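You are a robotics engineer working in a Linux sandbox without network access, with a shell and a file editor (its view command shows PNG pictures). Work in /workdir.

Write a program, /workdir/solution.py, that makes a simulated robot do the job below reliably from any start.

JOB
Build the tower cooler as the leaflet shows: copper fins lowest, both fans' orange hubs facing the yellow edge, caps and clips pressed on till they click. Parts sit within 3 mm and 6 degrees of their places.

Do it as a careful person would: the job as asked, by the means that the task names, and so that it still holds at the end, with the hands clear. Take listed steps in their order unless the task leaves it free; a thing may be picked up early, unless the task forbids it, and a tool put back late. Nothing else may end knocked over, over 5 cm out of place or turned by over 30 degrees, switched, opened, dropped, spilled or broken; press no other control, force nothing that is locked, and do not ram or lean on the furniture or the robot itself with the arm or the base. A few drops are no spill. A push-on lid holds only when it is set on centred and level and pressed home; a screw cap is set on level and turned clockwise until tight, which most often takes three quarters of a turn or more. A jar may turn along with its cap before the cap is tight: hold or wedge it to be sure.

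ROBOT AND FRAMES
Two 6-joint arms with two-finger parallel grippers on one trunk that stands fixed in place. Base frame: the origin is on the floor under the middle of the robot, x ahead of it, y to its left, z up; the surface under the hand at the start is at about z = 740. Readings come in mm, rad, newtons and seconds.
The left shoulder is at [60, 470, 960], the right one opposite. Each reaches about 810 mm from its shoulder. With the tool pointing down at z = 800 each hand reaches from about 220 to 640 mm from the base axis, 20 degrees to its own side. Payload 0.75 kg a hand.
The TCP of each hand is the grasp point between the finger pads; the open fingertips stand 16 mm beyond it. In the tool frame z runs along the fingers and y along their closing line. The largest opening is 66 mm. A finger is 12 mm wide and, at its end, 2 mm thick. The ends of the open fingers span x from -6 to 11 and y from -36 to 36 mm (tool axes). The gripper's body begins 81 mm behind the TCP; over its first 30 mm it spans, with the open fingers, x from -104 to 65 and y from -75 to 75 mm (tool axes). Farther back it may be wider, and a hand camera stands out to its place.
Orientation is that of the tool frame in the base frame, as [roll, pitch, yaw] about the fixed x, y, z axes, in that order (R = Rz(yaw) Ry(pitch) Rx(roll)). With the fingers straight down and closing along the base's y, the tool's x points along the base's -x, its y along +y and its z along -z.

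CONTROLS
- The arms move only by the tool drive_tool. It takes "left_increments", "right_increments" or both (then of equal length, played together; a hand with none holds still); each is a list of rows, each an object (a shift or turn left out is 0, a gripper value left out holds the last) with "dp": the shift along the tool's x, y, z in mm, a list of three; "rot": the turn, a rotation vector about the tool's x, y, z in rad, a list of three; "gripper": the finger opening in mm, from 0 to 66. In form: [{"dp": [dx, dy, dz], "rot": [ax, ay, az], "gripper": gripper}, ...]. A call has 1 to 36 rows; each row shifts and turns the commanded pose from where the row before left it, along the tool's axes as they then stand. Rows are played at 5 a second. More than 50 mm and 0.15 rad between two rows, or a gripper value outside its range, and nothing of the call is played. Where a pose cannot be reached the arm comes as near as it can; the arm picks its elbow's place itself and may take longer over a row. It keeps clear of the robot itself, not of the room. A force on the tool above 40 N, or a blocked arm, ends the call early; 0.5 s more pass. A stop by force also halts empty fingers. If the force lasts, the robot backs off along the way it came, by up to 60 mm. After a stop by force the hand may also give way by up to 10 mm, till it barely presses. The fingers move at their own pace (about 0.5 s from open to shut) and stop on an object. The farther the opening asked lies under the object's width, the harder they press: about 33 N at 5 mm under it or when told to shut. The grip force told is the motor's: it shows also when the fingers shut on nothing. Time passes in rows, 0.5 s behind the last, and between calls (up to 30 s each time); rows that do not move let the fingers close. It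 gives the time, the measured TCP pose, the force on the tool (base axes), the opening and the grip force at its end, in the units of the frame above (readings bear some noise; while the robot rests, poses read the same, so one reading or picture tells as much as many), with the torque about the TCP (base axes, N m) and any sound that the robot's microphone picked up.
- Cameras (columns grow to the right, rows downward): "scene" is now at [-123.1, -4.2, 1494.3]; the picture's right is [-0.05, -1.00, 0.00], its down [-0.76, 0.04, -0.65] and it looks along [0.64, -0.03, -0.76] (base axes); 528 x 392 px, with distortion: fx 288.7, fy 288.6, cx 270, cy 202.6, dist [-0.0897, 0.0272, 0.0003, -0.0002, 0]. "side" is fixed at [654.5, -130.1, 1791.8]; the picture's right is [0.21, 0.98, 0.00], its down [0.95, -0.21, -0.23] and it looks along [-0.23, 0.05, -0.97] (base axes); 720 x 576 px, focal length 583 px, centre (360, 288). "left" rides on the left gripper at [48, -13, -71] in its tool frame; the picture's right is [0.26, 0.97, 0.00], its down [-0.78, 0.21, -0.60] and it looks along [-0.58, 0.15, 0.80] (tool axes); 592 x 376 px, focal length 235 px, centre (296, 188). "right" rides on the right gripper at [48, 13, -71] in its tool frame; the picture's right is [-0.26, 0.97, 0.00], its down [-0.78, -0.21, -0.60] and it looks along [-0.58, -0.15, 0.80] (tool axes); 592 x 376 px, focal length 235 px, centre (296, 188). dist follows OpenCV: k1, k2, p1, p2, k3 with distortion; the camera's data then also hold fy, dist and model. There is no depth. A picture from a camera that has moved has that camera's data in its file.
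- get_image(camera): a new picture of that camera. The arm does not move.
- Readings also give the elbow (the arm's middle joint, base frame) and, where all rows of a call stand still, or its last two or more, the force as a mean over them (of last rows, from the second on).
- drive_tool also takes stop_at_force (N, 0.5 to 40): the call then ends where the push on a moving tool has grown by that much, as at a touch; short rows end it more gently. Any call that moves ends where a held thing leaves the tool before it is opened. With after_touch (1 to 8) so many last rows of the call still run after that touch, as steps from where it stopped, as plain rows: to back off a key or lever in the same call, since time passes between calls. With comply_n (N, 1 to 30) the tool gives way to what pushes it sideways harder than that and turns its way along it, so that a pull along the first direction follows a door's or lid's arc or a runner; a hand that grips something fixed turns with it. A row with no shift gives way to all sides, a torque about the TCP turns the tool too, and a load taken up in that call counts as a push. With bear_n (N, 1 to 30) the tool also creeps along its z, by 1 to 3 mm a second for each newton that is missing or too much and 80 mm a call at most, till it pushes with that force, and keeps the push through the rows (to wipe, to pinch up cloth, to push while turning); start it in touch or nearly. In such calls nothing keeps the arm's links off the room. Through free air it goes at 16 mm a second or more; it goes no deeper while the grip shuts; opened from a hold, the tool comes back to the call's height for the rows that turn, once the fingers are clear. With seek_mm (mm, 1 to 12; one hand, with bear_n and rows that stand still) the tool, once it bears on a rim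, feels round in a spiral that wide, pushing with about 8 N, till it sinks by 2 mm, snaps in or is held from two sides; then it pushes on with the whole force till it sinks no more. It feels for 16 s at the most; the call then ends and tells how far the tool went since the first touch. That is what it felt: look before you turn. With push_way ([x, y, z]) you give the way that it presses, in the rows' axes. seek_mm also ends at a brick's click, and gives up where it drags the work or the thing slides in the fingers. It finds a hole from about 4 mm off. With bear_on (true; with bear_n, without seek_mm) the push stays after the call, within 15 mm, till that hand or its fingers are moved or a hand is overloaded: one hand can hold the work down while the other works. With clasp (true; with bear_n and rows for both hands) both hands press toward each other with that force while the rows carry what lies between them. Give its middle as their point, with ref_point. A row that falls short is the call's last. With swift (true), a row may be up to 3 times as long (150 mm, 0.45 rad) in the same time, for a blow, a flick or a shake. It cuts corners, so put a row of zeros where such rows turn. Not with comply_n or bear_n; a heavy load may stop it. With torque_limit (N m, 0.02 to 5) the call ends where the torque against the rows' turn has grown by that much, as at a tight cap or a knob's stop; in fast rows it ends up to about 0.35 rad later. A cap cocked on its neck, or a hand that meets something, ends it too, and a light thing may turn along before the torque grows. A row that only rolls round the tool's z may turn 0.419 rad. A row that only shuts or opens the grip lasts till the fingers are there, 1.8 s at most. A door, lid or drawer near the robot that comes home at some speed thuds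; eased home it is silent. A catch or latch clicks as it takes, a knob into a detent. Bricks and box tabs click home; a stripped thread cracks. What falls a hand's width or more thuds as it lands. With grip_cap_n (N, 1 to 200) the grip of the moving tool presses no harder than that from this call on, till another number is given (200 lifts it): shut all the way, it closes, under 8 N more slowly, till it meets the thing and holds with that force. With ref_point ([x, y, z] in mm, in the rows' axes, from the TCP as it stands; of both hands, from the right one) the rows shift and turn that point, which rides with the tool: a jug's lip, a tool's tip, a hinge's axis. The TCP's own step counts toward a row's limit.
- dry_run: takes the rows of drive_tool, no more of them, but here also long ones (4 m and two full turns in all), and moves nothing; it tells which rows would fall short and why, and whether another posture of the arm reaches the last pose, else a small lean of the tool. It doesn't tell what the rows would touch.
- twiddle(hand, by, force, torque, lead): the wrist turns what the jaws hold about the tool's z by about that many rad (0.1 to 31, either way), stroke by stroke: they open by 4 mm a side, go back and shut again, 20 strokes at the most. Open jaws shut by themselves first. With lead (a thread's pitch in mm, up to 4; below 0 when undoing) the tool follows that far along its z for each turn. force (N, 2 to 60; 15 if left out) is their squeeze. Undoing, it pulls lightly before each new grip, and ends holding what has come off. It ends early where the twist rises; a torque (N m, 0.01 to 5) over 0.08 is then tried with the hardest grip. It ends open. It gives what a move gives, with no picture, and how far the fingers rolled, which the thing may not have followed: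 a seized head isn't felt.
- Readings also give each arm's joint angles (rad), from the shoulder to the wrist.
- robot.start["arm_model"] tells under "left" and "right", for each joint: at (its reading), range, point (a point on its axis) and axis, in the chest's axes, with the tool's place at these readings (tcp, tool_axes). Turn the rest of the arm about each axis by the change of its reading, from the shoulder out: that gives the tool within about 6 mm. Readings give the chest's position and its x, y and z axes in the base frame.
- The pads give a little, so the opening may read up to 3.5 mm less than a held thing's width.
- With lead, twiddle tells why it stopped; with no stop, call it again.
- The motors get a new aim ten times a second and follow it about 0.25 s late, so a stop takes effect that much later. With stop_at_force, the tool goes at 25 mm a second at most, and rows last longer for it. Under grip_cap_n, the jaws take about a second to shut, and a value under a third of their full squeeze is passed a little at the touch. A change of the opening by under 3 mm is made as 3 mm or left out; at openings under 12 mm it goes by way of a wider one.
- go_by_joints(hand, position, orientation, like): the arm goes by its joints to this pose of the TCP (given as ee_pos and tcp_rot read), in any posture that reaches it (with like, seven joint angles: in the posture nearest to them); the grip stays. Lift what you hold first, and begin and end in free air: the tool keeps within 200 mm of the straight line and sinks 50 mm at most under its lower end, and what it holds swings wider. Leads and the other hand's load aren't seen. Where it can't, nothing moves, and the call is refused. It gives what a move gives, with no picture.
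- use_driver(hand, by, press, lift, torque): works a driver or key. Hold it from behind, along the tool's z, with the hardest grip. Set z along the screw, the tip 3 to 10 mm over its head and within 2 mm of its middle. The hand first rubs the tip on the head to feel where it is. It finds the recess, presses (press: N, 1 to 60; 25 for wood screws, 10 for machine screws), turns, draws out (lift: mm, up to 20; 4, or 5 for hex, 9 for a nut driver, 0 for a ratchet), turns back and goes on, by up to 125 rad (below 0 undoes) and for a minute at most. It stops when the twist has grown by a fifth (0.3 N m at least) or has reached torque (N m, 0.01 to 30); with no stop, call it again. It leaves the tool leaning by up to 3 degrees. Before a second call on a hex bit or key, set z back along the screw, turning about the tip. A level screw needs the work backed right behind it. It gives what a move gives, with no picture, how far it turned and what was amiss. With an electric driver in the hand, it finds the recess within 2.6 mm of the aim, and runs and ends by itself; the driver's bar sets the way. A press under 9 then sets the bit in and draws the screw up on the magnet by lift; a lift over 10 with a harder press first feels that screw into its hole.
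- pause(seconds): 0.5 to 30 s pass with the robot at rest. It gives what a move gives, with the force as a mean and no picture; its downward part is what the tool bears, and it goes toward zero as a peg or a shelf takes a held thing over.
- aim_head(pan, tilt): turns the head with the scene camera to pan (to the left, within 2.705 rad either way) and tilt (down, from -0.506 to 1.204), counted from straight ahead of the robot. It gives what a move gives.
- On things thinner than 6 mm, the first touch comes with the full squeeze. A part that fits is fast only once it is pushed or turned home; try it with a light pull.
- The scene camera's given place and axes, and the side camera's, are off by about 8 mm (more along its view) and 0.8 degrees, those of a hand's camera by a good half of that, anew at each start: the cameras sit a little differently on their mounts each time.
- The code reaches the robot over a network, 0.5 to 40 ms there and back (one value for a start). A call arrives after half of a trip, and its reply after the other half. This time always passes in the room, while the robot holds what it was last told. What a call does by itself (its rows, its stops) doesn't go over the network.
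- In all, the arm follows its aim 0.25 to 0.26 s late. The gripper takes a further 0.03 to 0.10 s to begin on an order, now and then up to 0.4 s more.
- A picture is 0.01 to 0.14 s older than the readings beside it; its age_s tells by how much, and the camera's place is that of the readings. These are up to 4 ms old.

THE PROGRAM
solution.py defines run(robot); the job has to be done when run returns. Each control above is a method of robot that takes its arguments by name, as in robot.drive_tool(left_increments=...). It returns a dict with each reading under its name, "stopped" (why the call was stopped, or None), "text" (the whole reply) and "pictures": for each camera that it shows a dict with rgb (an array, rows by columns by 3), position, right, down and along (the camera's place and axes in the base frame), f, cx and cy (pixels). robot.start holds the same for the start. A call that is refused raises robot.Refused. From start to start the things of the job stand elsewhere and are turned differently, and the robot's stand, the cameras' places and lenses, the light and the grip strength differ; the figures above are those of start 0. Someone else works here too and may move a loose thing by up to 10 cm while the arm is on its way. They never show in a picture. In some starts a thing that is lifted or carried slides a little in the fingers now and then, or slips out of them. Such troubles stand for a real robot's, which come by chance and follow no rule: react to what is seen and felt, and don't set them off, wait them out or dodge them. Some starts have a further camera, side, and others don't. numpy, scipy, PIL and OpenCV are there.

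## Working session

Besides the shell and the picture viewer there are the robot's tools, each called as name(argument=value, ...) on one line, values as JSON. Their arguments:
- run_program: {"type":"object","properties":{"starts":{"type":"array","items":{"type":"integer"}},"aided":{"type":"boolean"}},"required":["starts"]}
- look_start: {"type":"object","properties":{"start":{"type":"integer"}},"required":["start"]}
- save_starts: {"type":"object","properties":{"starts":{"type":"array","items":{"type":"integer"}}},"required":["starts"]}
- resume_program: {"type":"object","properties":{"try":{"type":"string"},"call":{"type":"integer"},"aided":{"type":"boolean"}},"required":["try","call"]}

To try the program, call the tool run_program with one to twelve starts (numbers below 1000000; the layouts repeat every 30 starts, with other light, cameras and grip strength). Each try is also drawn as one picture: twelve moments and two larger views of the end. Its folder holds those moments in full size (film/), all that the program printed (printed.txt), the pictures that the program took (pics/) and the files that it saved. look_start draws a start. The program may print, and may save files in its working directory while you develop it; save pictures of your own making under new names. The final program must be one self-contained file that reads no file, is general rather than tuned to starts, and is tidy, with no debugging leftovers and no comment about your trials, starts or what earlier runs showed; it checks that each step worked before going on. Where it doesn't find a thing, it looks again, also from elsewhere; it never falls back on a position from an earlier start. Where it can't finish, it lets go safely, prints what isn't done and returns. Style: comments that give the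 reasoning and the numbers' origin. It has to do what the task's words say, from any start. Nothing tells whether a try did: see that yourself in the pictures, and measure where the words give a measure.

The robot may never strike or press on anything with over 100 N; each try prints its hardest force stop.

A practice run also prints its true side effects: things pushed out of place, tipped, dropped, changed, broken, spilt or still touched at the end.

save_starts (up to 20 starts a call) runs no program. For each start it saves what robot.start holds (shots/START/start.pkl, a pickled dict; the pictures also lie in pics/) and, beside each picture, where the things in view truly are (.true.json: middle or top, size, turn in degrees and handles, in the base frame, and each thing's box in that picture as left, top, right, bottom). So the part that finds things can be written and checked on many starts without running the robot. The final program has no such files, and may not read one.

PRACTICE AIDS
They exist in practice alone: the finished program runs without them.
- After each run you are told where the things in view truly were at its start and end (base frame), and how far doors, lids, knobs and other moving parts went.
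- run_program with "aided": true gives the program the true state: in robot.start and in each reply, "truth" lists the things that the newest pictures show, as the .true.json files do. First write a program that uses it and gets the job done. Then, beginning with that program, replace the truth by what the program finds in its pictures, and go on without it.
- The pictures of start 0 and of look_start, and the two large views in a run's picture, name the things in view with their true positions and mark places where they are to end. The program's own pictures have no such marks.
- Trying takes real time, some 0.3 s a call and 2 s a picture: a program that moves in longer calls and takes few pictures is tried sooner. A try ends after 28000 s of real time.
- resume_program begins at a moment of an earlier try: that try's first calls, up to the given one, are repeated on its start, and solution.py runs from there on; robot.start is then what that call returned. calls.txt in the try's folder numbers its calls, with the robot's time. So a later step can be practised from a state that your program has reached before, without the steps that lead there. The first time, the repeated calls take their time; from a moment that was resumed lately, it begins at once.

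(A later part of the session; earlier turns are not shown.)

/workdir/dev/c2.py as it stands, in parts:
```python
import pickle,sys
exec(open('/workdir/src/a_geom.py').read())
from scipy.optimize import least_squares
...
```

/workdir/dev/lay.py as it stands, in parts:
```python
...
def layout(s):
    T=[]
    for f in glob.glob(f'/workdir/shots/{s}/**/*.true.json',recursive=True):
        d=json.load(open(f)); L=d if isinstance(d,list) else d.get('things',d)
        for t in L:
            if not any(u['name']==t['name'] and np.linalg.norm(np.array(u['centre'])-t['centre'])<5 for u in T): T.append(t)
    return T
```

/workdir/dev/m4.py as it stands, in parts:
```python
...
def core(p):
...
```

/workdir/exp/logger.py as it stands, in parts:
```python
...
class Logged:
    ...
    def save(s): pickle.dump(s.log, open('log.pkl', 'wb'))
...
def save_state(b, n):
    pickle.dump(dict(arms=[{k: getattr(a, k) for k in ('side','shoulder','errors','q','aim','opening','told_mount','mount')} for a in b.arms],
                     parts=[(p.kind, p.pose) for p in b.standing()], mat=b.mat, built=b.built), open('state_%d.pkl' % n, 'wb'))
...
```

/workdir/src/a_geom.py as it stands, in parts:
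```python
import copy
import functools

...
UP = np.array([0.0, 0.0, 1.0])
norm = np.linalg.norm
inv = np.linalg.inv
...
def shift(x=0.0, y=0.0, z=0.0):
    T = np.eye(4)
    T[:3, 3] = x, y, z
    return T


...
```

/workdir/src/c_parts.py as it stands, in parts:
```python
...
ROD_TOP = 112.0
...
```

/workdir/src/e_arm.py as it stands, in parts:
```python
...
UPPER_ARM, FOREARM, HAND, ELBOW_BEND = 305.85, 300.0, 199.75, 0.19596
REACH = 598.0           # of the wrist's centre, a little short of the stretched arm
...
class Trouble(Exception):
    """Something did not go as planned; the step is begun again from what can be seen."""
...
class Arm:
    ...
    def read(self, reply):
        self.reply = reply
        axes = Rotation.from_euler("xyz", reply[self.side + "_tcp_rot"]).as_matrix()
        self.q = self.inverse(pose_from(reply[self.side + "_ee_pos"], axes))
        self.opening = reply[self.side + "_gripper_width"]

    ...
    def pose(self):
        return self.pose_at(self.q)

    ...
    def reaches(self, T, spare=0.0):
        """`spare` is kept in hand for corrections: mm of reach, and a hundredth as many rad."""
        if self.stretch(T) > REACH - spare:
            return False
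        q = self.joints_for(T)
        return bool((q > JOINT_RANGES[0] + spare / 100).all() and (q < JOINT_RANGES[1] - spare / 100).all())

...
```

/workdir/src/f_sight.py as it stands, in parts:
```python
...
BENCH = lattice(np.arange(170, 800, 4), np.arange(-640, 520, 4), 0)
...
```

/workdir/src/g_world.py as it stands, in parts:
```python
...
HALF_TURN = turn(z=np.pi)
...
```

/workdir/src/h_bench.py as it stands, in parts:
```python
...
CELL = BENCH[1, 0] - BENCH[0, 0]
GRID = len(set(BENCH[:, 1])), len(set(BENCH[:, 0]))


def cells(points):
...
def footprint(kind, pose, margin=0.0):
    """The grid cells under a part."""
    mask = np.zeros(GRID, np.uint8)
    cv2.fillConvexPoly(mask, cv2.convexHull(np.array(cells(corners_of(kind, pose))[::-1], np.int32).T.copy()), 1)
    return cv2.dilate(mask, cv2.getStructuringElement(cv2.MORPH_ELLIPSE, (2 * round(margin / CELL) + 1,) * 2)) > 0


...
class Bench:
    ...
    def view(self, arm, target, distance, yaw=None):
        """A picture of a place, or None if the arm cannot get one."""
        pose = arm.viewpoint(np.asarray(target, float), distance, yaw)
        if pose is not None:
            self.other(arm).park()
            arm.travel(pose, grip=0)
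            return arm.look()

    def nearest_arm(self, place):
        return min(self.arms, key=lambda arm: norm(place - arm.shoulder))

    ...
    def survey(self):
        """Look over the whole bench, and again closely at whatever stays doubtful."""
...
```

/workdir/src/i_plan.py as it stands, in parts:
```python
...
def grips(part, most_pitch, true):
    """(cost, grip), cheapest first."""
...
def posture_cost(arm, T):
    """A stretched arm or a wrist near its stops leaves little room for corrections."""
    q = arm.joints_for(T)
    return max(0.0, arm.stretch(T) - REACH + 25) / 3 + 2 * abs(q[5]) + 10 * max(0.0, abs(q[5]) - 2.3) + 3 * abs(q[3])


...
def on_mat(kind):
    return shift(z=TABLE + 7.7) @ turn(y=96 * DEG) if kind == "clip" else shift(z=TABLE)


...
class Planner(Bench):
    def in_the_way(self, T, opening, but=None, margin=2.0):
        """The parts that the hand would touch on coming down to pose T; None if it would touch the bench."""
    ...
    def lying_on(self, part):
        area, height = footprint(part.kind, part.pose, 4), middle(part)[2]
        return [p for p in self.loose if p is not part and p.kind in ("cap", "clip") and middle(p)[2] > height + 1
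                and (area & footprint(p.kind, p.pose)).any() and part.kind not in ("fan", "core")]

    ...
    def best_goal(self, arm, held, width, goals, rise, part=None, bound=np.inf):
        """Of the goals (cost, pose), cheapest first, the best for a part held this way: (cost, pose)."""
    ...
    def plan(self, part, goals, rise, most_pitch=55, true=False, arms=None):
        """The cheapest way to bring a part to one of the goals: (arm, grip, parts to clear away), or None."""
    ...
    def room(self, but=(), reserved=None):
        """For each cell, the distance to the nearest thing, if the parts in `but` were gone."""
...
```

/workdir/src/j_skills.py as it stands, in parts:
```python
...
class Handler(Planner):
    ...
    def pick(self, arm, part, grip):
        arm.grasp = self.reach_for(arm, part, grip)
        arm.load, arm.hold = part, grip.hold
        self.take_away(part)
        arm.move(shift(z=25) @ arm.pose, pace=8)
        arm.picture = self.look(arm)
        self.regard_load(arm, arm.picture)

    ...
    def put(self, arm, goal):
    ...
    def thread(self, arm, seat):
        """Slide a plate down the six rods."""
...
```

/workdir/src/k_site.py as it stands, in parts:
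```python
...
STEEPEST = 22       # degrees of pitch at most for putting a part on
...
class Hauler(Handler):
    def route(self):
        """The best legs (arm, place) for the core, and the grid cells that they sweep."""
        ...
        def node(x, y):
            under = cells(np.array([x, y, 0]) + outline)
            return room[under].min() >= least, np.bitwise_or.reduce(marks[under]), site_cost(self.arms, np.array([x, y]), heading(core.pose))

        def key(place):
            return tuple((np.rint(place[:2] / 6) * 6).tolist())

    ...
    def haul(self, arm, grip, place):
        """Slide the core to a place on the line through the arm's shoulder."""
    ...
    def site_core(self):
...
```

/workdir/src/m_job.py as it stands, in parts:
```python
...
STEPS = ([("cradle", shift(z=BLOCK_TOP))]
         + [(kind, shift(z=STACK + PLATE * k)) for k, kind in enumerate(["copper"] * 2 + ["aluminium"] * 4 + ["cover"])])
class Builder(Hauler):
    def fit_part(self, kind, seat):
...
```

```bash
cd /workdir; cat src/i_plan.py src/j_skills.py src/k_site.py src/m_job.py
```

```text
# ======================================================================================
# Planning: which hand takes a part, and how.  An upright tool is best.  Swinging the tips
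# outward (pitch) gains up to 150 mm of reach; a grip askew turns the part as the fingers shut.
# ======================================================================================
WIDEST = 66.0
TIP_HALF_WIDTH = 5.0


class Hold:
    """A place to pinch a part: a frame with the fingertips at its origin, the closing line along
    y and the hand along z.  Only a `true` hold is good enough for putting the part on."""

    def __init__(self, frame, width, cost=0.0, skews=(0,), true=False, spare=14.0, beyond=0.0):
        self.frame, self.width, self.cost, self.skews, self.true = frame, width, cost, skews, true
        self.spare = spare      # how much wider the fingers open
        self.beyond = beyond    # how far pitched tips pass the place


def holds(part):
    askew = (0, 12, -12, 24, -24, 34, -34)
    if part.kind == "core":     # low down, or a pull would tip it: the copper block, a pair of rods or one rod
        found = [Hold(shift(x, 0, 21), 39, abs(x) / 3, spare=16) for x in (0, 12, -12, 28, -28)]
        found += [Hold(shift(0, y, 36) @ turn(z=90 * DEG), 40, 12, spare=10, beyond=5) for y in (-12, 12)]
        return found + [Hold(shift(x, y, 34) @ turn(z=np.arctan2(y, x) + a * DEG), 6, 25, spare=9, beyond=5)
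                        for x, y in PIPES + POSTS for a in (-25, 0, 25)]
    if part.kind == "fan":
        return [Hold(shift(x, 0, 70), 25, abs(x), askew + (46, -46), x == 0, 20) for x in (0, 15, -15, 28, -28)]
    if part.kind == "cap":
        return [Hold(shift(z=4) @ turn(z=a * DEG), 12, 0, true=True) for a in range(0, 180, 15)]
    if part.kind == "clip":     # lying on its side: the bar beside the socket, the bar with the socket, or the socket
        lying = turn(y=-90 * DEG)
        across = lying @ turn(z=90 * DEG)
        return ([Hold(shift(3, y, 20) @ across, 8, 5, askew + (46, -46), True) for y in (-29, 29)]
                + [Hold(shift(3, 0, 12) @ across, 24, 0, askew[:3]), Hold(shift(3, 0, 6) @ lying, 12, 25, askew[:5])])
    floor = POCKET_FLOOR if part.kind == "cradle" else 0.0
    found = [Hold(shift(x, 0, floor + 2), 44.1, abs(x), askew, abs(x) < 20) for x in (0, 12, -12, 27, -27)]
    if part.kind == "cradle":   # or one of its walls
        found += [Hold(shift(0, y, floor + 3), 3, 45, askew + (46, -46)) for y in (-49.5, 49.5)]
        found += [Hold(shift(x, y, floor + 3) @ turn(z=90 * DEG), 3.6, 55, askew[:3]) for x in (-42.3, 42.3) for y in (-35, 35)]
    return found


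class Grip:
    """A hold with a turn of the hand.  `tool` is the hand's pose in the part's frame as the
    fingers shut, and `held` the part's pose in the tool frame afterwards."""

    def __init__(self, hold, flip, pitch, skew):
        self.hold, self.pitch, self.skew = hold, pitch, skew
        frame = hold.frame @ shift(hold.beyond * np.sign(pitch) * np.cos(flip), 0, TIP_HALF_WIDTH * abs(np.sin(pitch)))
        self.tool = frame @ pointing_down(flip + skew, pitch) @ shift(*-TIP)
        self.held = inv(frame @ pointing_down(flip, pitch) @ shift(*-TIP))
        self.opening = min(WIDEST, hold.width / np.cos(skew) + 2 * TIP_HALF_WIDTH * abs(np.tan(skew)) + hold.spare)


def grips(part, most_pitch, true):
    """(cost, grip), cheapest first."""
    options = [(hold.cost + abs(pitch) * (1 + (pitch < 0) / 4) + 1.5 * abs(skew), hold, flip, pitch, skew)
               for hold in holds(part) if hold.true or not true
               for skew in (hold.skews[:3] if true else hold.skews) for flip in (0, np.pi)
               for pitch in (0, 8, 15, 22, 29, 35, 40, 45, 50, 55, -10, -20, -30, -40) if abs(pitch) <= most_pitch]
    options.sort(key=lambda option: option[0])
    return ((cost, Grip(hold, flip, pitch * DEG, skew * DEG)) for cost, hold, flip, pitch, skew in options)


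def posture_cost(arm, T):
    """A stretched arm or a wrist near its stops leaves little room for corrections."""
    q = arm.joints_for(T)
    return max(0.0, arm.stretch(T) - REACH + 25) / 3 + 2 * abs(q[5]) + 10 * max(0.0, abs(q[5]) - 2.3) + 3 * abs(q[3])


def can_work(arm, T, rise):
    """Whether the hand gets to a pose and straight up from it."""
    return arm.reaches(T, 6) and arm.reaches(shift(z=rise) @ T, 4) and abs(arm.joints_for(T)[5] - arm.joints_for(shift(z=rise) @ T)[5]) < 1


def on_mat(kind):
    return shift(z=TABLE + 7.7) @ turn(y=96 * DEG) if kind == "clip" else shift(z=TABLE)


def ground_points(kind, pose):
    """Points about 12 mm apart under a part that lies square to the axes."""
    corners = corners_of(kind, pose)
    return lattice(*(np.linspace(a, b, int((b - a) / 12) + 2) for a, b in zip(corners.min(0)[:2], corners.max(0)[:2])), 0)


class Planner(Bench):
    def in_the_way(self, T, opening, but=None, margin=2.0):
        """The parts that the hand would touch on coming down to pose T; None if it would touch the bench."""
        points = carry(T, hand_points(opening))
        if points[:, 2].min() < TABLE - 1.5 or carry(T, HAND_BODY)[:, 2].min() < TABLE + 9:
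            return None
        touched = []
        for part in self.standing(but):
            near = points[(norm(points[:, :2] - part.pose[:2, 3], axis=1) < 95) & (points[:, 2] < CRUISE)]
            near = np.vstack([near + rise * UP for rise in (0, 5, 12)])
            if len(near) and self.shape_of(part).depth(carry(inv(part.pose), near)).max() > -margin:
                touched.append(part)
        return touched

    def lying_on(self, part):
        area, height = footprint(part.kind, part.pose, 4), middle(part)[2]
        return [p for p in self.loose if p is not part and p.kind in ("cap", "clip") and middle(p)[2] > height + 1
                and (area & footprint(p.kind, p.pose)).any() and part.kind not in ("fan", "core")]

    def picks(self, arm, part, most_pitch=55, true=False, limit=14):
        """The arm's cheapest ways to take a part: (cost, grip, parts to clear away first)."""
        found, shape = [], self.shape_of(part)
        if norm(part.pose[:2, 3] - arm.shoulder[:2]) > REACH + HAND:
            return found
        for cost, grip in grips(part, most_pitch, true):
            T = part.pose @ grip.tool
            if not can_work(arm, T, 25) or shape.depth(carry(grip.tool, hand_points(grip.opening))).max() > -1.0:
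                continue
            blockers = self.in_the_way(T, grip.opening, part)
            if blockers is not None and self.core not in blockers:
                found.append((cost + posture_cost(arm, T) + 80 * len(blockers), grip, blockers))
                if sum(not blockers for _, _, blockers in found) >= limit:
                    break
        return sorted(found, key=lambda pick: pick[0])

    def best_goal(self, arm, held, width, goals, rise, part=None, bound=np.inf):
        """Of the goals (cost, pose), cheapest first, the best for a part held this way: (cost, pose)."""
        best = bound, None
        for cost, goal in goals:
            T = goal @ inv(held)
            if cost >= best[0]:
                break
            if can_work(arm, T, rise) and cost + posture_cost(arm, T) < best[0] and self.in_the_way(T, width + 6, part, 0.3) == []:
                best = cost + posture_cost(arm, T), goal
        return best

    def plan(self, part, goals, rise, most_pitch=55, true=False, arms=None):
        """The cheapest way to bring a part to one of the goals: (arm, grip, parts to clear away), or None."""
        best, way = np.inf, None
        for arm in arms or self.arms:
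            for cost, grip, blockers in self.picks(arm, part, most_pitch, true, 40 if true else 14):
                more, goal = self.best_goal(arm, grip.held, grip.hold.width, goals, rise, part, best - cost)
                if goal is not None:
                    best, way = cost + more, (arm, grip, blockers)
        return way

    # ---- room on the mat
    def room(self, but=(), reserved=None):
        """For each cell, the distance to the nearest thing, if the parts in `but` were gone."""
        bare = self.mat.copy()
        for part in but:
            bare |= footprint(part.kind, part.pose, 12 if part.kind in ("fan", "core") else 8)
        for part in self.standing():
            if part not in but:
                bare &= ~footprint(part.kind, part.pose, 12 if part.kind in ("fan", "core") else 0)
        if reserved is not None:
            bare &= ~reserved
        return CELL * cv2.distanceTransform(bare.astype(np.uint8), cv2.DIST_L2, 5)

    def spots(self, kind, rest, room, margin):
        """All (pose, room to spare) on the mat at which a part of this kind has `margin` around it."""
        outline = ground_points(kind, rest)
        places = lattice(np.arange(270, 620, 10), np.arange(-450, 300, 10), 0)
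        found = []
        for yaw in np.arange(0, 360, 20) * DEG:
            spare = room[cells(places[:, None] + carry(turn(z=yaw), outline))].min(1)
            found += [(shift(*place) @ turn(z=yaw) @ rest, s) for place, s in zip(places[spare >= margin], spare[spare >= margin])]
        return found
# ======================================================================================
# Handling: taking a part, setting it down, and threading it onto the tower.
# ======================================================================================
class Handler(Planner):
    def regard_load(self, arm, picture):
        """Measure how the part sits in the fingers.  They centre it along their closing line,
        but it may have slid or swung between them."""
        shape, tool = SHAPES[arm.load.kind], arm.pose
        to_tool = np.kron(np.eye(2), arm.grasp[:3, :3])
        spread = to_tool.T @ np.diag(np.array([3, 0.5, 1.5, 0.012, 0.02, 0.02]) ** -2.0) @ to_tool
        fit = picture.fit(shape, tool @ arm.grasp, spread, (7, 4, 2.5, 1.5))
        print("   load", arm.load.kind, round(fit.share, 2), round(fit.seen), offset(arm.grasp, inv(tool) @ fit.pose) * (1, 1, 1, 57, 57, 57))
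        arm.grasp = inv(tool) @ fit.pose
        return fit.share

    def reach_for(self, arm, part, grip, above=20):
        """Look, come nearer and look again, go down and shut the fingers.  Returns the part's pose in the tool frame."""
        self.other(arm).park()
        arm.travel(arm.drawn_in(shift(z=above - 20) @ part.pose @ grip.tool @ shift(15, 0, -70)), grip=grip.opening)
        if not self.measure(self.look(arm), part, 14, (-8, 0, 8)):
            raise Trouble("the %s is not where it was" % part.kind)
        arm.move(arm.drawn_in(shift(z=above) @ part.pose @ grip.tool))
        if not self.measure(self.look(arm), part, 5):
            raise Trouble("the %s is not where it was" % part.kind)
        T = part.pose @ grip.tool
        for height in (above - 8, 4):
            arm.move(arm.drawn_in(shift(z=height) @ T), pace=10)
        arm.move(T, pace=10, free=False)
        miss = offset(T, arm.pose)
        arm.set_grip(0)
        print("   pick", part.kind, arm.side, "pitch %.0f skew %.0f" % (grip.pitch / DEG, grip.skew / DEG), "miss", miss[:3], "width", arm.opening, grip.hold.width)
        if not -4 < arm.opening - grip.hold.width < 2:
            arm.set_grip(grip.opening)
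            arm.move(arm.drawn_in(shift(z=above + 10) @ T))
            raise Trouble("the fingers missed the %s" % part.kind)
        return shift(-miss[0], 0, -miss[2]) @ grip.held

    def pick(self, arm, part, grip):
        arm.grasp = self.reach_for(arm, part, grip)
        arm.load, arm.hold = part, grip.hold
        self.take_away(part)
        arm.move(shift(z=25) @ arm.pose, pace=8)
        arm.picture = self.look(arm)
        self.regard_load(arm, arm.picture)

    def let_go(self, arm, spare=9):
        arm.set_grip(min(WIDEST, arm.hold.width + spare))
        arm.load = None

    def put(self, arm, goal):
        part, T = arm.load, goal @ inv(arm.grasp)
        arm.travel(shift(z=22) @ T)
        arm.move(shift(z=6) @ T, pace=10)
        arm.move(shift(z=-2) @ T, pace=5, free=False)
        part.pose = shift(*(arm.pose @ arm.grasp)[:2, 3] - goal[:2, 3]) @ goal
        print("   put miss", offset(T, arm.pose)[:3])
        self.let_go(arm, 12)
        self.loose.append(part)
        arm.move(shift(z=25) @ T, pace=12)

    def move_part(self, part, goals):
        """Take a part to the best of these places on the mat."""
        way = self.plan(part, goals, 25)
        if way is None:
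            raise Trouble("no way to move the %s" % part.kind)
        arm, grip, blockers = way
        self.pick(arm, part, grip)
        _, goal = self.best_goal(arm, arm.grasp, arm.hold.width, goals, 25)
        self.put(arm, goal)

    def set_aside(self, part, reserved):
        """Move a part to a free place outside the reserved cells, where the right hand can take it upright."""
        room = self.room(reserved=reserved)
        goals = [(max(norm(pose[:2, 3] - self.arms[1].shoulder[:2]) - 500, 0) / 3 + 2 * max(22 - spare, 0) + norm(pose[:2, 3] - part.pose[:2, 3]) / 50, pose)
                 for pose, spare in self.spots(part.kind, on_mat(part.kind), room, 8)]
        self.move_part(part, sorted(goals, key=lambda goal: goal[0])[:600])

    def vantage(self, arm, T, point):
        """The pose near T from which the camera, looking past the load, best fixes this point of the tower."""
        picture, best = copy.copy(arm.picture), (np.inf, T)
        lever = np.c_[np.eye(3), np.cross(np.eye(3), point)][:2]
        for aside in lattice((0, 25), (-75, -50, -25, 0, 25, 50, 75), (0, 30)):
            pose = shift(*aside[0] * unit(T[:3, 0] * (1, 1, 0)) + aside[1] * T[:3, 1] + aside[2] * UP) @ T
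            if not arm.reaches(pose, 3):
                continue
            picture.camera = pose @ arm.mount
            e = picture.edges_of(self.tower, self.core.pose, [(SHAPES[arm.load.kind], pose @ arm.grasp)])
            if len(e) > 40:
                J = picture.linearise(e, self.core.pose)[2]
                variance = inv(J.T @ (J * e[:, 13:]) / 9 + np.diag(np.array([10, 10, 1.5, 0.004, 0.004, 0.1]) ** -2.0))
                doubt = np.trace(lever @ variance @ lever.T) + (0.004 * norm(aside)) ** 2
                if doubt < best[0]:
                    best = doubt, pose
        print("   vantage", np.sqrt(best[0]), offset(T, best[1])[:3])
        return best[1]

    def aim(self, arm, seat, entry):
        """Look at the tower and at the load, then hover just over where the two first meet, `entry`
        above the seat.  Returns the hand's pose with the part seated."""
        def seated():
            return self.core.pose @ seat @ inv(arm.grasp)

        self.other(arm).park()
        arm.travel(self.vantage(arm, shift(z=entry + 18) @ seated(), seat[:3, 3] + entry * UP))
        picture = self.look(arm)
        self.regard_load(arm, picture)
        if not self.measure(picture, self.core, 10, (-4, 0, 4), [(SHAPES[arm.load.kind], arm.pose @ arm.grasp)]):
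            raise Trouble("the core is not where it was")
        T = seated()
        arm.move(shift(z=entry + 16) @ T)
        # Coming down by ever smaller steps keeps the joints' friction on one side, so that each step can correct the last.
        for height in (11, 8, 6, 4.5, 3, 2):
            arm.move(shift(z=entry + height) @ T, pace=15)
            miss = (arm.pose @ arm.grasp - T @ arm.grasp)[:3, 3]
            if height <= 6 and norm(miss[:2]) < 0.5:
                break
        print("   aim h", height, "miss", miss - entry * UP)
        return T

    def height_over(self, arm, T):
        return (arm.pose @ arm.grasp - T @ arm.grasp)[2, 3]

    def thread(self, arm, seat):
        """Slide a plate down the six rods."""
        entry = ROD_TOP - seat[2, 3]
        for attempt in range(4):
            T = self.aim(arm, seat, entry)
            arm.move(shift(z=max(entry - 14, -3)) @ T, pace=6, free=False)
            print("   thread", self.height_over(arm, T) - entry, offset(T, arm.pose) * (1, 1, 0, 57, 57, 57))
            if self.height_over(arm, T) < entry - 6:
                break
            arm.move(shift(z=entry + 18) @ T, pace=10)
        else:
            raise Trouble("the %s does not go onto the rods" % arm.load.kind)
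        arm.move(shift(z=-3) @ T, pace=12, free=False)
        print("   seated", self.height_over(arm, T), offset(T, arm.pose) * (1, 1, 0, 57, 57, 57))
        kind = arm.load.kind
        self.let_go(arm)
        self.add_to_tower(kind, seat)
        arm.move(shift(z=entry + 18) @ T)
# ======================================================================================
# The building site.  The core weighs more than a hand can lift and often stands beyond an
# upright hand's reach, so it is slid.  That takes about 22 N, which these soft arms can give
# only straight toward or away from their shoulders: the way is a zigzag of such legs.
# ======================================================================================
STEEPEST = 22       # degrees of pitch at most for putting a part on
RELAY = 25          # the cost of setting a part down on the way, in degrees of pitch
LEG = 12            # and that of one leg of sliding


def site_cost(arms, place, yaw):
    """What building at this place costs in pitched grips and in passing parts between the hands."""
    def pitches(arm):
        way = place[:2] - arm.shoulder[:2]
        along, across = np.abs(turn(z=-yaw)[:2, :2] @ unit(way)) + 1e-3
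        excess = norm(way) - (REACH - 28)
        needed = np.maximum([excess / along, (excess + 35 * across) / along, excess + 21, (excess + 34 * along) / across], 0) / 3.4
        return np.where(needed > STEEPEST - 4, 150, needed * (1, 1, 2, 2))      # plates, fans, caps, clips

    left, right = map(pitches, arms)
    # The packs lie on the left and the rest on the right, but a clip changes hands to be turned upright.
    return (6 * min(left[0], right[0] + RELAY) + np.minimum(right, left + RELAY)[:3] @ (2, 2, 4)
            + 2 * min(left[3], right[3] + RELAY) + max(320 - place[0], 0))


class Hauler(Handler):
    def route(self):
        """The best legs (arm, place) for the core, and the grid cells that they sweep."""
        core, movable = self.core, [p for p in self.loose if p.kind not in ("copper", "aluminium")]
        outline = carry(turn(z=heading(core.pose)), ground_points("core", np.eye(4)))
        room = self.room(but=movable + [core])
        marks = sum(footprint(p.kind, p.pose, 24 if p.kind == "fan" else 16) * (1 << k) for k, p in enumerate(movable)) + np.zeros(GRID, int)
        least = min(9, room[cells(core.pose[:3, 3] + outline)].min())

        @functools.lru_cache(None)
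        def node(x, y):
            under = cells(np.array([x, y, 0]) + outline)
            return room[under].min() >= least, np.bitwise_or.reduce(marks[under]), site_cost(self.arms, np.array([x, y]), heading(core.pose))

        def key(place):
            return tuple((np.rint(place[:2] / 6) * 6).tolist())

        start = core.pose[:3, 3]
        front, cheapest, best = [(0, start, 0, [])], {}, (node(*key(start))[2] - 10, [])
        for _ in range(7):
            following = []
            for spent, place, touched, legs in front:
                for arm in self.arms:
                    way = (place - arm.shoulder) * (1, 1, 0)
                    if norm(way) > 725 or (legs and legs[-1][0] is arm):
                        continue
                    for distances in (np.arange(-10, -260, -10), np.arange(10, min(90, 690 - norm(way)), 10)):
                        swept = touched
                        for distance in distances:
                            there = place + unit(way) * distance
                            free, mark, cost = node(*key(there))
                            swept |= int(mark)
                            if not free:
                                break
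                            total = spent + LEG + abs(distance) / 20 + RELAY * (swept.bit_count() - touched.bit_count())
                            if total < cheapest.get((key(there), arm), np.inf) and total < best[0]:
                                cheapest[key(there), arm] = total
                                following.append((total, there, swept, legs + [(arm, there)]))
                                best = min(best, (total + cost, legs + [(arm, there)]), key=lambda item: item[0])
            front = [item for item in following if item[0] == cheapest[key(item[1]), item[3][-1][0]]]
        swept, places = np.zeros(GRID, bool), [start] + [place for _, place in best[1]]
        for a, b in zip(places, places[1:]):
            for place in np.linspace(a, b, int(norm(b - a) / 10) + 2):
                swept |= footprint("core", shift(*place - start) @ core.pose, 12)
        print("route %.0f -> %.0f" % (node(*key(start))[2], best[0]), [(a.side[0], p[:2].round()) for a, p in best[1]])
        return best[1], swept

    def haul(self, arm, grip, place):
        """Slide the core to a place on the line through the arm's shoulder."""
        core = self.core
        self.reach_for(arm, core, grip, above=ROD_TOP - 15)
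        T, lead = arm.pose, arm.aim - arm.q
        way = unit((core.pose[:3, 3] - arm.shoulder) * (1, 1, 0))
        distance = (place - core.pose[:3, 3]) @ way
        # Taking a third of the weight lowers the friction enough for a weak grip to hold.
        force = 15 * np.sign(distance) * way + 12 * UP
        try:
            arm.drive([arm.q + lead + arm.strain(arm.q, 12 * UP)] * 2)
            asked = 0.0
            for _ in range(int(abs(distance) / 50) + 3):
                gone = (arm.pose - T)[:3, 3] @ way
                if abs(distance - gone) < 3 or abs(asked - gone) > 35:
                    break
                marks = np.linspace(asked, asked + np.clip(distance - gone, -50, 50), 9)[1:]
                arm.drive([q + lead + arm.strain(q, force) for q in (arm.joints_for(shift(*way * mark) @ T) for mark in marks)])
                asked = marks[-1]
                print("   haul", round(asked), (arm.pose - T)[:3, 3].round(), arm.reply[arm.side + "_force"], arm.opening)
        except Trouble as trouble:
            print(trouble)      # it got some of the way, and the next look tells how far
        arm.drive([arm.q + lead] * 2)       # slacken first, or the hand would spring off
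        core.pose = level(arm.pose @ inv(T) @ core.pose, core.pose[2, 3])
        arm.set_grip(grip.opening)
        arm.move(arm.pose @ shift(z=-25), shift(z=ROD_TOP - 25) @ arm.pose @ shift(z=-25), pace=15)
        self.measure(self.look(arm), core, 25, (-16, -8, 0, 8, 16))

    def site_core(self):
        for _ in range(30):
            legs, swept = self.route()
            if not legs:
                return
            arm, place = legs[0]
            blockers = [p for p in self.loose if p.kind not in ("copper", "aluminium") and (footprint(p.kind, p.pose) & swept).any()]
            slide = place - self.core.pose[:3, 3]
            options = []
            for cost, grip, near in self.picks(arm, self.core, limit=30):
                T = self.core.pose @ grip.tool
                passed = [self.in_the_way(shift(*slide * share) @ T, grip.opening, self.core, 6) for share in (0.3, 0.6, 1)]
                # A pull that misses the middle of the core turns it.
                askew = abs(np.cross(unit(slide), self.core.pose[:3, :3] @ grip.hold.frame[:3, 3])[2])
                rubbing = 1 - (unit(slide) @ T[:3, 1]) ** 2     # and one along the pads hangs on their friction
                if can_work(arm, shift(*slide) @ T, 25) and None not in passed:
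                    near = set(near).union(*passed) - set(blockers)
                    options.append((cost + askew + 20 * rubbing + 80 * len(near), grip, list(near)))
            if not options:
                raise Trouble("no grip on the core")
            _, grip, near = min(options, key=lambda option: option[0])
            if blockers + near:
                self.set_aside((blockers + near)[0], swept)
            else:
                self.haul(arm, grip, place)
# ======================================================================================
# The job.
# ======================================================================================
STACK = BLOCK_TOP + CRADLE_DECK
STEPS = ([("cradle", shift(z=BLOCK_TOP))]
         + [(kind, shift(z=STACK + PLATE * k)) for k, kind in enumerate(["copper"] * 2 + ["aluminium"] * 4 + ["cover"])])


class Builder(Hauler):
    def fit_part(self, kind, seat):
        seats = [seat, seat @ HALF_TURN]
        goals = [(0, self.core.pose @ s) for s in seats]
        rise = ROD_TOP - seat[2, 3] + 18
        for part in [p for p in self.loose if p.kind == kind]:
            way = self.plan(part, goals, rise, 22, True)
            if way:
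                break
        else:
            raise Trouble("no direct way for " + kind)
        arm, grip, blockers = way
        self.pick(arm, part, grip)
        _, goal = self.best_goal(arm, arm.grasp, arm.hold.width, goals, rise)
        self.thread(arm, inv(self.core.pose) @ goal)
```

```bash
cd /workdir; cat exp/logger.py exp/e9.py exp/e11.py dev/cl.py dev/d5.py dev/lay.py; sed -n 1,60p dev/d0.py
```

```text
# ---------------- dev logger
import pickle, time, traceback
np.set_printoptions(precision=2, suppress=True, linewidth=200)
class Logged:
    def __init__(s, r): s.r = r; s.start = r.start; s.Refused = r.Refused; s.log = []; s.truth = r.start.get('truth'); s.n = 0
    def __getattr__(s, name):
        f = getattr(s.r, name)
        def call(**kw):
            out = f(**kw); s.n += 1
            e = dict(name=name, kw=kw, out={k: v for k, v in out.items() if k != 'pictures'}, n=s.n)
            if out.get('truth'): s.truth = out['truth']
            e['out']['pictures'] = {c: {**p, 'rgb': cv2.imencode('.png', np.asarray(p['rgb']))[1].tobytes()} for c, p in (out.get('pictures') or {}).items()}
            s.log.append(e); return out
        return call
    def save(s): pickle.dump(s.log, open('log.pkl', 'wb'))
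NAME={'cooler core':'core','fan cradle':'cradle','copper fin pack':'copper','aluminium fin pack':'aluminium','top cover':'cover','cooler fan':'fan','pipe cap':'cap','fan clip':'clip'}
def save_state(b, n):
    pickle.dump(dict(arms=[{k: getattr(a, k) for k in ('side','shoulder','errors','q','aim','opening','told_mount','mount')} for a in b.arms],
                     parts=[(p.kind, p.pose) for p in b.standing()], mat=b.mat, built=b.built), open('state_%d.pkl' % n, 'wb'))
def load_state(r, run, start, n):
    import glob
    d = pickle.load(open(glob.glob('/workdir/runs/%03d_start%d/state_%d.pkl' % (run, start, n))[0], 'rb'))
    real = Arm.__init__
    def fake(s, robot, side):
        s.__dict__.update(next(a for a in d['arms'] if a['side'] == side)); s.robot = robot; s.load = s.grasp = s.hold = s.picture = None
    Arm.__init__ = fake; b = Builder(r); Arm.__init__ = real
    parts = [Stay(k, T) for k, T in d['parts']]; b.core = next(p for p in parts if p.kind == 'core'); b.loose = [p for p in parts if p.kind != 'core']; b.mat = d['mat']
    for k, T in d['built']: b.add_to_tower(k, T)
    r.n = n; return b
def tru(r, kind): return [(t['centre'], t['yaw'], t['tilt'], t['foot_top_z']) for t in r.truth if NAME.get(t['name']) == kind]
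def run(robot):
    r=Logged(robot); t=time.process_time()
    try:
        b=Builder(r); b.survey(); print('survey',r.n,'%.0f s'%(time.process_time()-t),len(b.loose)); save_state(b,r.n)
        b.site_core()
        for kind,seat in STEPS[:3]:
            print(kind,r.n); save_state(b,r.n); b.fit_part(kind,seat)
        b.view(b.arms[1],b.core.pose[:3,3]+50*UP,200)
    except Exception: print(traceback.format_exc()[-300:])
    print('cpu %.0f'%(time.process_time()-t)); r.save()
def run(robot):
    r=Logged(robot); b=load_state(r,16,27,40); arm=b.arms[1]; core=b.core
    try:
        for L in (0,7,13):
            way=unit((arm.shoulder-core.pose[:3,3])*(1,1,0)); F=np.c_[way,np.cross(UP,way),UP]
            P=[(c,g) for c,g,n in b.picks(arm,core,limit=40) if g.hold.width==6 and not n]
            grip=min(P,key=lambda x:x[0]+300*abs((core.pose@x[1].tool)[:3,1]@way))[1]
            b.reach_for(arm,core,grip,above=97); T=arm.pose; lead=arm.aim-arm.q; c0=core.pose; f0=np.array(arm.reply['right_force'])
            print('L',L,'normal share',abs(T[:3,1]@way))
            try:
                for s,d in((.5,0),(1,0),(1,5),(1,10),(1,15),(1,20)):
                    q=arm.joints_for(shift(*way*d)@T); arm.drive([q+lead+s*arm.strain(q,way*(22-0.8*L)+L*UP)]*2)
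                    print(d,((arm.pose-T)[:3,3]@F).round(1),((arm.reply['right_force']-f0)@F).round(1),arm.opening)
            except Trouble as e: print(e)
            arm.drive([arm.q+lead]*2); H=arm.pose; arm.set_grip(grip.opening); arm.move(arm.pose@shift(z=-25),shift(z=87)@arm.pose@shift(z=-25),pace=15)
            b.measure(b.look(arm),core,25,(-8,0,8)); print('hand',((H-T)[:3,3]@F).round(1),'rod',((core.pose@grip.hold.frame-c0@grip.hold.frame)[:3,3]@F).round(1))
    except Exception: print(traceback.format_exc()[-300:])
    r.save()
import sys; sys.path.insert(0,'/workdir/dev')
from rl import *
n,st,a=int(sys.argv[1]),int(sys.argv[2]),int(sys.argv[3]); b=int(sys.argv[4]) if len(sys.argv)>4 else 10**6
L=rlog(n,st); ims=[]; lab=[]
if a<0: a+=L[-1]['n']
for e in L:
    if not a<=e['n']<=b: continue
    o=e['out']
    if e['name']=='get_image': ims.append(bgr(o['pictures'][e['kw']['camera']])); lab.append(e['n']); print(e['n'],'pic',e['kw']['camera']); continue
    for h in('left','right'):
        if h+'_increments' in e['kw']:
            R=e['kw'][h+'_increments']; snd=[l for l in o['text'].split('\n') if 'sound' in l.lower() or 'heard' in l.lower() or 'click' in l.lower()]
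            print(e['n'],h[0],len(R),'d',np.sum([r.get('dp',[0,0,0]) for r in R],0).round(1),'pos',o[h+'_ee_pos'],'F',o[h+'_force'],'w',o[h+'_gripper_width'],o[h+'_grasp_force'],{k:v for k,v in e['kw'].items() if 'incr' not in k} or '',o['stopped'] or '',snd or '')
if ims: mont(ims[-9:],3,'/workdir/v/cl.png',labels=lab[-9:])
exec(open('/workdir/dev/d0.py').read())
def offline(st):
    E,P,M=pickle.load(open(f'/workdir/dev/b{st}.pkl','rb')); b=Builder.__new__(Builder); b.arms=[]
    for side,(e,m) in zip(('left','right'),E):
        a=Arm.__new__(Arm); a.side=side; a.shoulder=np.array([60,470 if side=='left' else -470,960.]); a.errors=e; a.mount=m; a.load=None; b.arms.append(a)
    parts=[Stay(k,T) for k,T in P]; b.core=parts[-1]; b.loose=parts[:-1]; b.built=[]; b.tower=SHAPES['core']; b.mat=M; return b
if __name__=='__main__':
  ims=[]
  for st in (0,5,12,18,19,26,27,28):
    b=offline(st); t=time.time(); print(st,end=' '); legs,swept=b.route(); t=time.time()-t
    P=b.picks(legs[0][0],b.core,limit=30) if legs else []
    print('   %.1f s'%t,len(P),[(round(c),round(g.pitch/DEG),g.hold.width.__round__(),len(n)) for c,g,n in P[:3]])
    im=cv2.cvtColor((b.mat*80+np.minimum(b.room(but=[p for p in b.standing() if p.kind not in('copper','aluminium')]),40)*3).astype(np.uint8),cv2.COLOR_GRAY2BGR)
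    for p in b.standing(): im[footprint(p.kind,p.pose),2]=255
    im[swept,0]=255
    ims.append(im.transpose(1,0,2)[::-1,::-1].copy())
  mont(ims,3,'/workdir/v/d5.png',1.5)
import json,glob,numpy as np
NAME={'cooler core':'core','fan cradle':'cradle','copper fin pack':'copper','aluminium fin pack':'aluminium','top cover':'cover','cooler fan':'fan','pipe cap':'cap','fan clip':'clip'}
def layout(s):
    T=[]
    for f in glob.glob(f'/workdir/shots/{s}/**/*.true.json',recursive=True):
        d=json.load(open(f)); L=d if isinstance(d,list) else d.get('things',d)
        for t in L:
            if not any(u['name']==t['name'] and np.linalg.norm(np.array(u['centre'])-t['centre'])<5 for u in T): T.append(t)
    return T
import sys,pickle,time,glob; sys.path.insert(0,'/workdir/dev')
from rl import *
from lay import *
for f in sorted(glob.glob('/workdir/src/[a-z]_*.py')): exec(compile(open(f).read(),f,'exec'))
np.set_printoptions(precision=2,suppress=True,linewidth=200)
def tT(t): return shift(t['centre'][0],t['centre'][1],t['foot_top_z'][0])@turn(z=t['yaw']*DEG)
def draw(pic,sh,T,im=None,z=2,col=(0,255,0),screens=()):
    if im is None: im=cv2.resize(np.ascontiguousarray(pic.rgb[:,:,::-1]),None,fx=z,fy=z,interpolation=cv2.INTER_CUBIC)
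    e=pic.edges_of(sh,T,screens)
    for u in pic.project(carry(T,e[:,:3])): cv2.circle(im,tuple(((u+.5)*z-.5).round().astype(int)),1 if z>1 else 0,col,-1)
    return im
class Fake:
    """replays a log for Arm construction and looks"""
    def __init__(s,L): s.L=L; s.i=0
    def nxt(s,name):
        while s.L[s.i]['name']!=name: s.i+=1
        s.i+=1; return s.L[s.i-1]['out']
    def pause(s,**k): return s.nxt('pause')
    def get_image(s,**k): return s.nxt('get_image')
def survey(n,st):
    L=rlog(n,st); r=Fake(L); arms={h:Arm(r,h) for h in('left','right')}; pics=[]
    for i in range(r.i,len(L)):
        e=L[i]
        if e['name']=='get_image':
            a=arms[e['kw']['camera']]; r.i=i; p=a.look(); p.truth=e['out'].get('truth'); p.n=e['n']; pics.append(p)
        elif 'left_gripper_width' in e['out']:
            for a in arms.values(): a.opening=e['out'][a.side+'_gripper_width']
    return arms,pics
```

```bash
cd /workdir; python - <<'E'
import re
def sub(f,a,b):
    s=open(f).read(); assert s.count(a)==1,(f,a,s.count(a)); open(f,'w').write(s.replace(a,b))
# planner: return goal as well
sub('src/i_plan.py','''"""The cheapest way to bring a part to one of the goals: (arm, grip, parts to clear away), or None."""
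        best, way = np.inf, None''','''"""The cheapest way to bring a part to one of the goals, or None."""
        best, way = np.inf, None''')
sub('src/i_plan.py','best, way = cost + more, (arm, grip, blockers)','best, way = cost + more, Way(cost + more, part, arm, grip, goal, blockers)')
sub('src/i_plan.py','TIP_HALF_WIDTH = 5.0\n','TIP_HALF_WIDTH = 5.0\nWay = collections.namedtuple("Way", "cost part arm grip goal blockers")\n')
sub('src/a_geom.py','import copy\n','import collections\nimport copy\n')
s=open('src/j_skills.py').read()
a=s.index('    def move_part'); b=s.index('    def vantage')
s=s[:a]+'''    def clear(self, way, reserved, depth):
        """Set aside one of the things that hinder this way; whether there was any."""
        hindrances = self.lying_on(way.part) + way.blockers
        if hindrances:
            self.set_aside(hindrances[0], reserved | footprint(way.part.kind, way.part.pose, 30), depth + 1)
        return bool(hindrances)

    def move_part(self, part, goals_for, reserved=NOWHERE, depth=0):
        """Take a part to the best of the places that goals_for(room on the mat) lists."""
        for _ in range(5 if depth < 3 else 0):
            way = self.plan(part, sorted(goals_for(self.room(reserved=reserved)), key=lambda goal: goal[0])[:600], 25)
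            if way is None:
                break
            if not self.clear(way, reserved, depth):
                self.pick(way.arm, part, way.grip)
                return self.put(way.arm, way.goal)
        raise Trouble("no way to move the %s" % part.kind)

    def set_aside(self, part, reserved, depth=0):
        """Move a part to a free place outside the reserved cells, where the right hand can take it upright."""
        def goals_for(room):
            return [(max(norm(pose[:2, 3] - self.arms[1].shoulder[:2]) - 500, 0) / 3 + 2 * max(22 - spare, 0)
                     + norm(pose[:2, 3] - part.pose[:2, 3]) / 50, pose) for pose, spare in self.spots(part.kind, on_mat(part.kind), room, 8)]

        self.move_part(part, goals_for, reserved, depth)

    def relay(self, part, finals):
        """Set a part down where one of these (cost, arm, grip) can take it."""
        def goals_for(room):
            spots = self.spots(part.kind, on_mat(part.kind), room, 8)
            poses = np.array([pose for pose, _ in spots]).reshape(-1, 4, 4)
            first = self.nearest_arm(part.pose[:3, 3])
            base = (np.maximum(norm(poses[:, :2, 3] - first.shoulder[:2], axis=1) - 540, 0) / 3
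                    + norm(poses[:, :2, 3] - part.pose[:2, 3], axis=1) / 50 + [2 * max(22 - spare, 0) for _, spare in spots])
            options = []
            for cost, arm, grip in finals:
                stretch = norm((poses @ grip.tool @ (0, 0, -HAND, 1))[:, :3] - arm.shoulder, axis=1)
                options += [(cost + base[k] + max(stretch[k] - REACH + 40, 0) / 2, k, arm, grip) for k in np.flatnonzero(stretch < REACH - 15)]
            goals = {}
            for cost, k, arm, grip in sorted(options, key=lambda option: option[0])[:3000]:
                T = poses[k] @ grip.tool
                if len(goals) < 300 and k not in goals and arm.reaches(T, 20) and self.in_the_way(T, grip.opening, part, 5) == []:
                    goals[k] = cost + posture_cost(arm, T), poses[k]
            return goals.values()

        self.move_part(part, goals_for)

    def fetch(self, kind, goals, rise):
        """Take a part of this kind in a grip with which it can go to one of the goals."""
        for _ in range(8):
            parts = [part for part in self.loose if part.kind == kind]
            if not parts:
                raise Trouble("no %s is to be seen" % kind)
            ways = [way for way in (self.plan(part, goals, rise, STEEPEST, True) for part in parts) if way]
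            if not ways:
                finals = [(cost + self.best_goal(arm, grip.held, grip.hold.width, goals, rise)[0], arm, grip)
                          for cost, grip in grips(parts[0], STEEPEST, True) if not grip.skew for arm in self.arms]
                finals = sorted((final for final in finals if final[0] < np.inf), key=lambda final: final[0])[:12]
                if not finals:
                    raise Trouble("no hand reaches the tower with the %s" % kind)
                self.relay(min(parts, key=lambda part: norm(part.pose[:3, 3] - self.core.pose[:3, 3])), finals)
                continue
            way = min(ways, key=lambda way: way.cost + 80 * len(self.lying_on(way.part)))
            if not self.clear(way, NOWHERE, 0):
                self.pick(way.arm, way.part, way.grip)
                return way
        raise Trouble("no way to take the %s" % kind)

'''+s[b:]
open('src/j_skills.py','w').write(s)
sub('src/h_bench.py','GRID = len(set(BENCH[:, 1])), len(set(BENCH[:, 0]))\n','GRID = len(set(BENCH[:, 1])), len(set(BENCH[:, 0]))\nNOWHERE = np.zeros(GRID, bool)\n')
sub('src/i_plan.py','def room(self, but=(), reserved=None):','def room(self, but=(), reserved=NOWHERE):')
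sub('src/i_plan.py','''        if reserved is not None:
            bare &= ~reserved
        return CELL * cv2.distanceTransform(bare.astype(np.uint8), cv2.DIST_L2, 5)''','''        return CELL * cv2.distanceTransform((bare & ~reserved).astype(np.uint8), cv2.DIST_L2, 5)''')
sub('src/k_site.py','STEEPEST = 22       # degrees of pitch at most for putting a part on\n','')
sub('src/i_plan.py','WIDEST = 66.0\n','WIDEST = 66.0\nSTEEPEST = 22       # degrees of pitch at most for putting a part on\n')
s=open('src/k_site.py').read()
a=s.index('        swept, places = np.zeros'); b=s.index('    def haul')
s=s[:a]+'''        print("route %.0f -> %.0f" % (node(*key(start))[2], best[0]), [(a.side[0], p[:2].round()) for a, p in best[1]])
        return best[1]

    def swept(self, legs):
        """The grid cells that the core passes on these legs."""
        swept, places = NOWHERE, [self.core.pose[:3, 3]] + [place for _, place in legs]
        for a, b in zip(places, places[1:]):
            for place in np.linspace(a, b, int(norm(b - a) / 10) + 2):
                swept = swept | footprint("core", shift(*place - places[0]) @ self.core.pose, 12)
        return swept

'''+s[b:]
s=s.replace('"""The best legs (arm, place) for the core, and the grid cells that they sweep."""','"""The best legs (arm, place) for the core."""')
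s=s.replace('''        for _ in range(30):
            legs, swept = self.route()
            if not legs:
                return
            arm, place = legs[0]
''','''        legs = []
        for _ in range(30):
            legs = legs or self.route()
            if not legs:
                return
            (arm, place), swept = legs[0], self.swept(legs)
''')
s=s.replace('''                self.haul(arm, grip, place)
''','''                self.haul(arm, grip, place)
                legs = legs[1:] if norm((self.core.pose[:3, 3] - place)[:2]) < 12 else []
''')
s=s.replace('''        T, lead = arm.pose, arm.aim - arm.q
''','''        self.mat |= footprint("core", core.pose, 12)
        T, lead = arm.pose, arm.aim - arm.q
''')
s=s.replace('''                print("   haul", round(asked), (arm.pose - T)[:3, 3].round(), arm.reply[arm.side + "_force"], arm.opening)\n''','')
open('src/k_site.py','w').write(s)
s=open('src/m_job.py').read()
a=s.index('        seats = [seat')
s=s[:a]+'''        goals = [(0, self.core.pose @ s) for s in (seat, seat @ HALF_TURN)]
        way = self.fetch(kind, goals, ROD_TOP - seat[2, 3] + 18)
        self.thread(way.arm, inv(self.core.pose) @ way.goal)
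'''
open('src/m_job.py','w').write(s)
E
cat > exp/e12.py <<'E'
def run(robot):
    r=Logged(robot); t=time.process_time()
    try:
        b=Builder(r); b.survey(); print('survey',r.n,'%.0f s'%(time.process_time()-t),len(b.loose)); save_state(b,r.n)
        b.site_core()
        for kind,seat in STEPS[:4]:
            print(kind,r.n); save_state(b,r.n); b.fit_part(kind,seat)
        print('end',r.n); save_state(b,r.n)
        b.view(b.arms[1],b.core.pose[:3,3]+50*UP,200)
    except Exception: print(traceback.format_exc()[-300:])
    print('cpu %.0f'%(time.process_time()-t)); r.save()
E
./mk.sh exp/e12.py; python - <<'E'
import sys; sys.path.insert(0,'/workdir/dev')
from lay import *
for s in range(30):
    L=layout(s); c=[t for t in L if t['name']=='cooler core'][0]; print(s,[round(x) for x in c['centre'][:2]],round(c['yaw']),end=' | ')
E
```

```text
0 [403, -77] -84 | 1 [597, -41] 175 | 2 [501, 58] 112 | 3 [586, 35] 95 | 4 [495, 22] -87 | 5 [383, 85] -90 | 6 [439, 14] 80 | 7 [494, -109] -91 | 8 [499, -94] -165 | 9 [500, -85] -90 | 10 [519, -58] -88 | 11 [449, 31] -95 | 12 [512, 31] -87 | 13 [434, 51] -81 | 14 [479, -60] -89 | 15 [422, 77] 71 | 16 [365, -26] 139 | 17 [500, 65] -90 | 18 [380, 10] 2 | 19 [355, -71] 32 | 20 [518, -21] 170 | 21 [512, 26] -74 | 22 [537, 32] -90 | 23 [560, -25] -1 | 24 [452, 4] -93 | 25 [572, 127] -36 | 26 [462, -34] -93 | 27 [546, 22] -179 | 28 [504, 59] 71 | 29 [416, -22] -104 | 
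```

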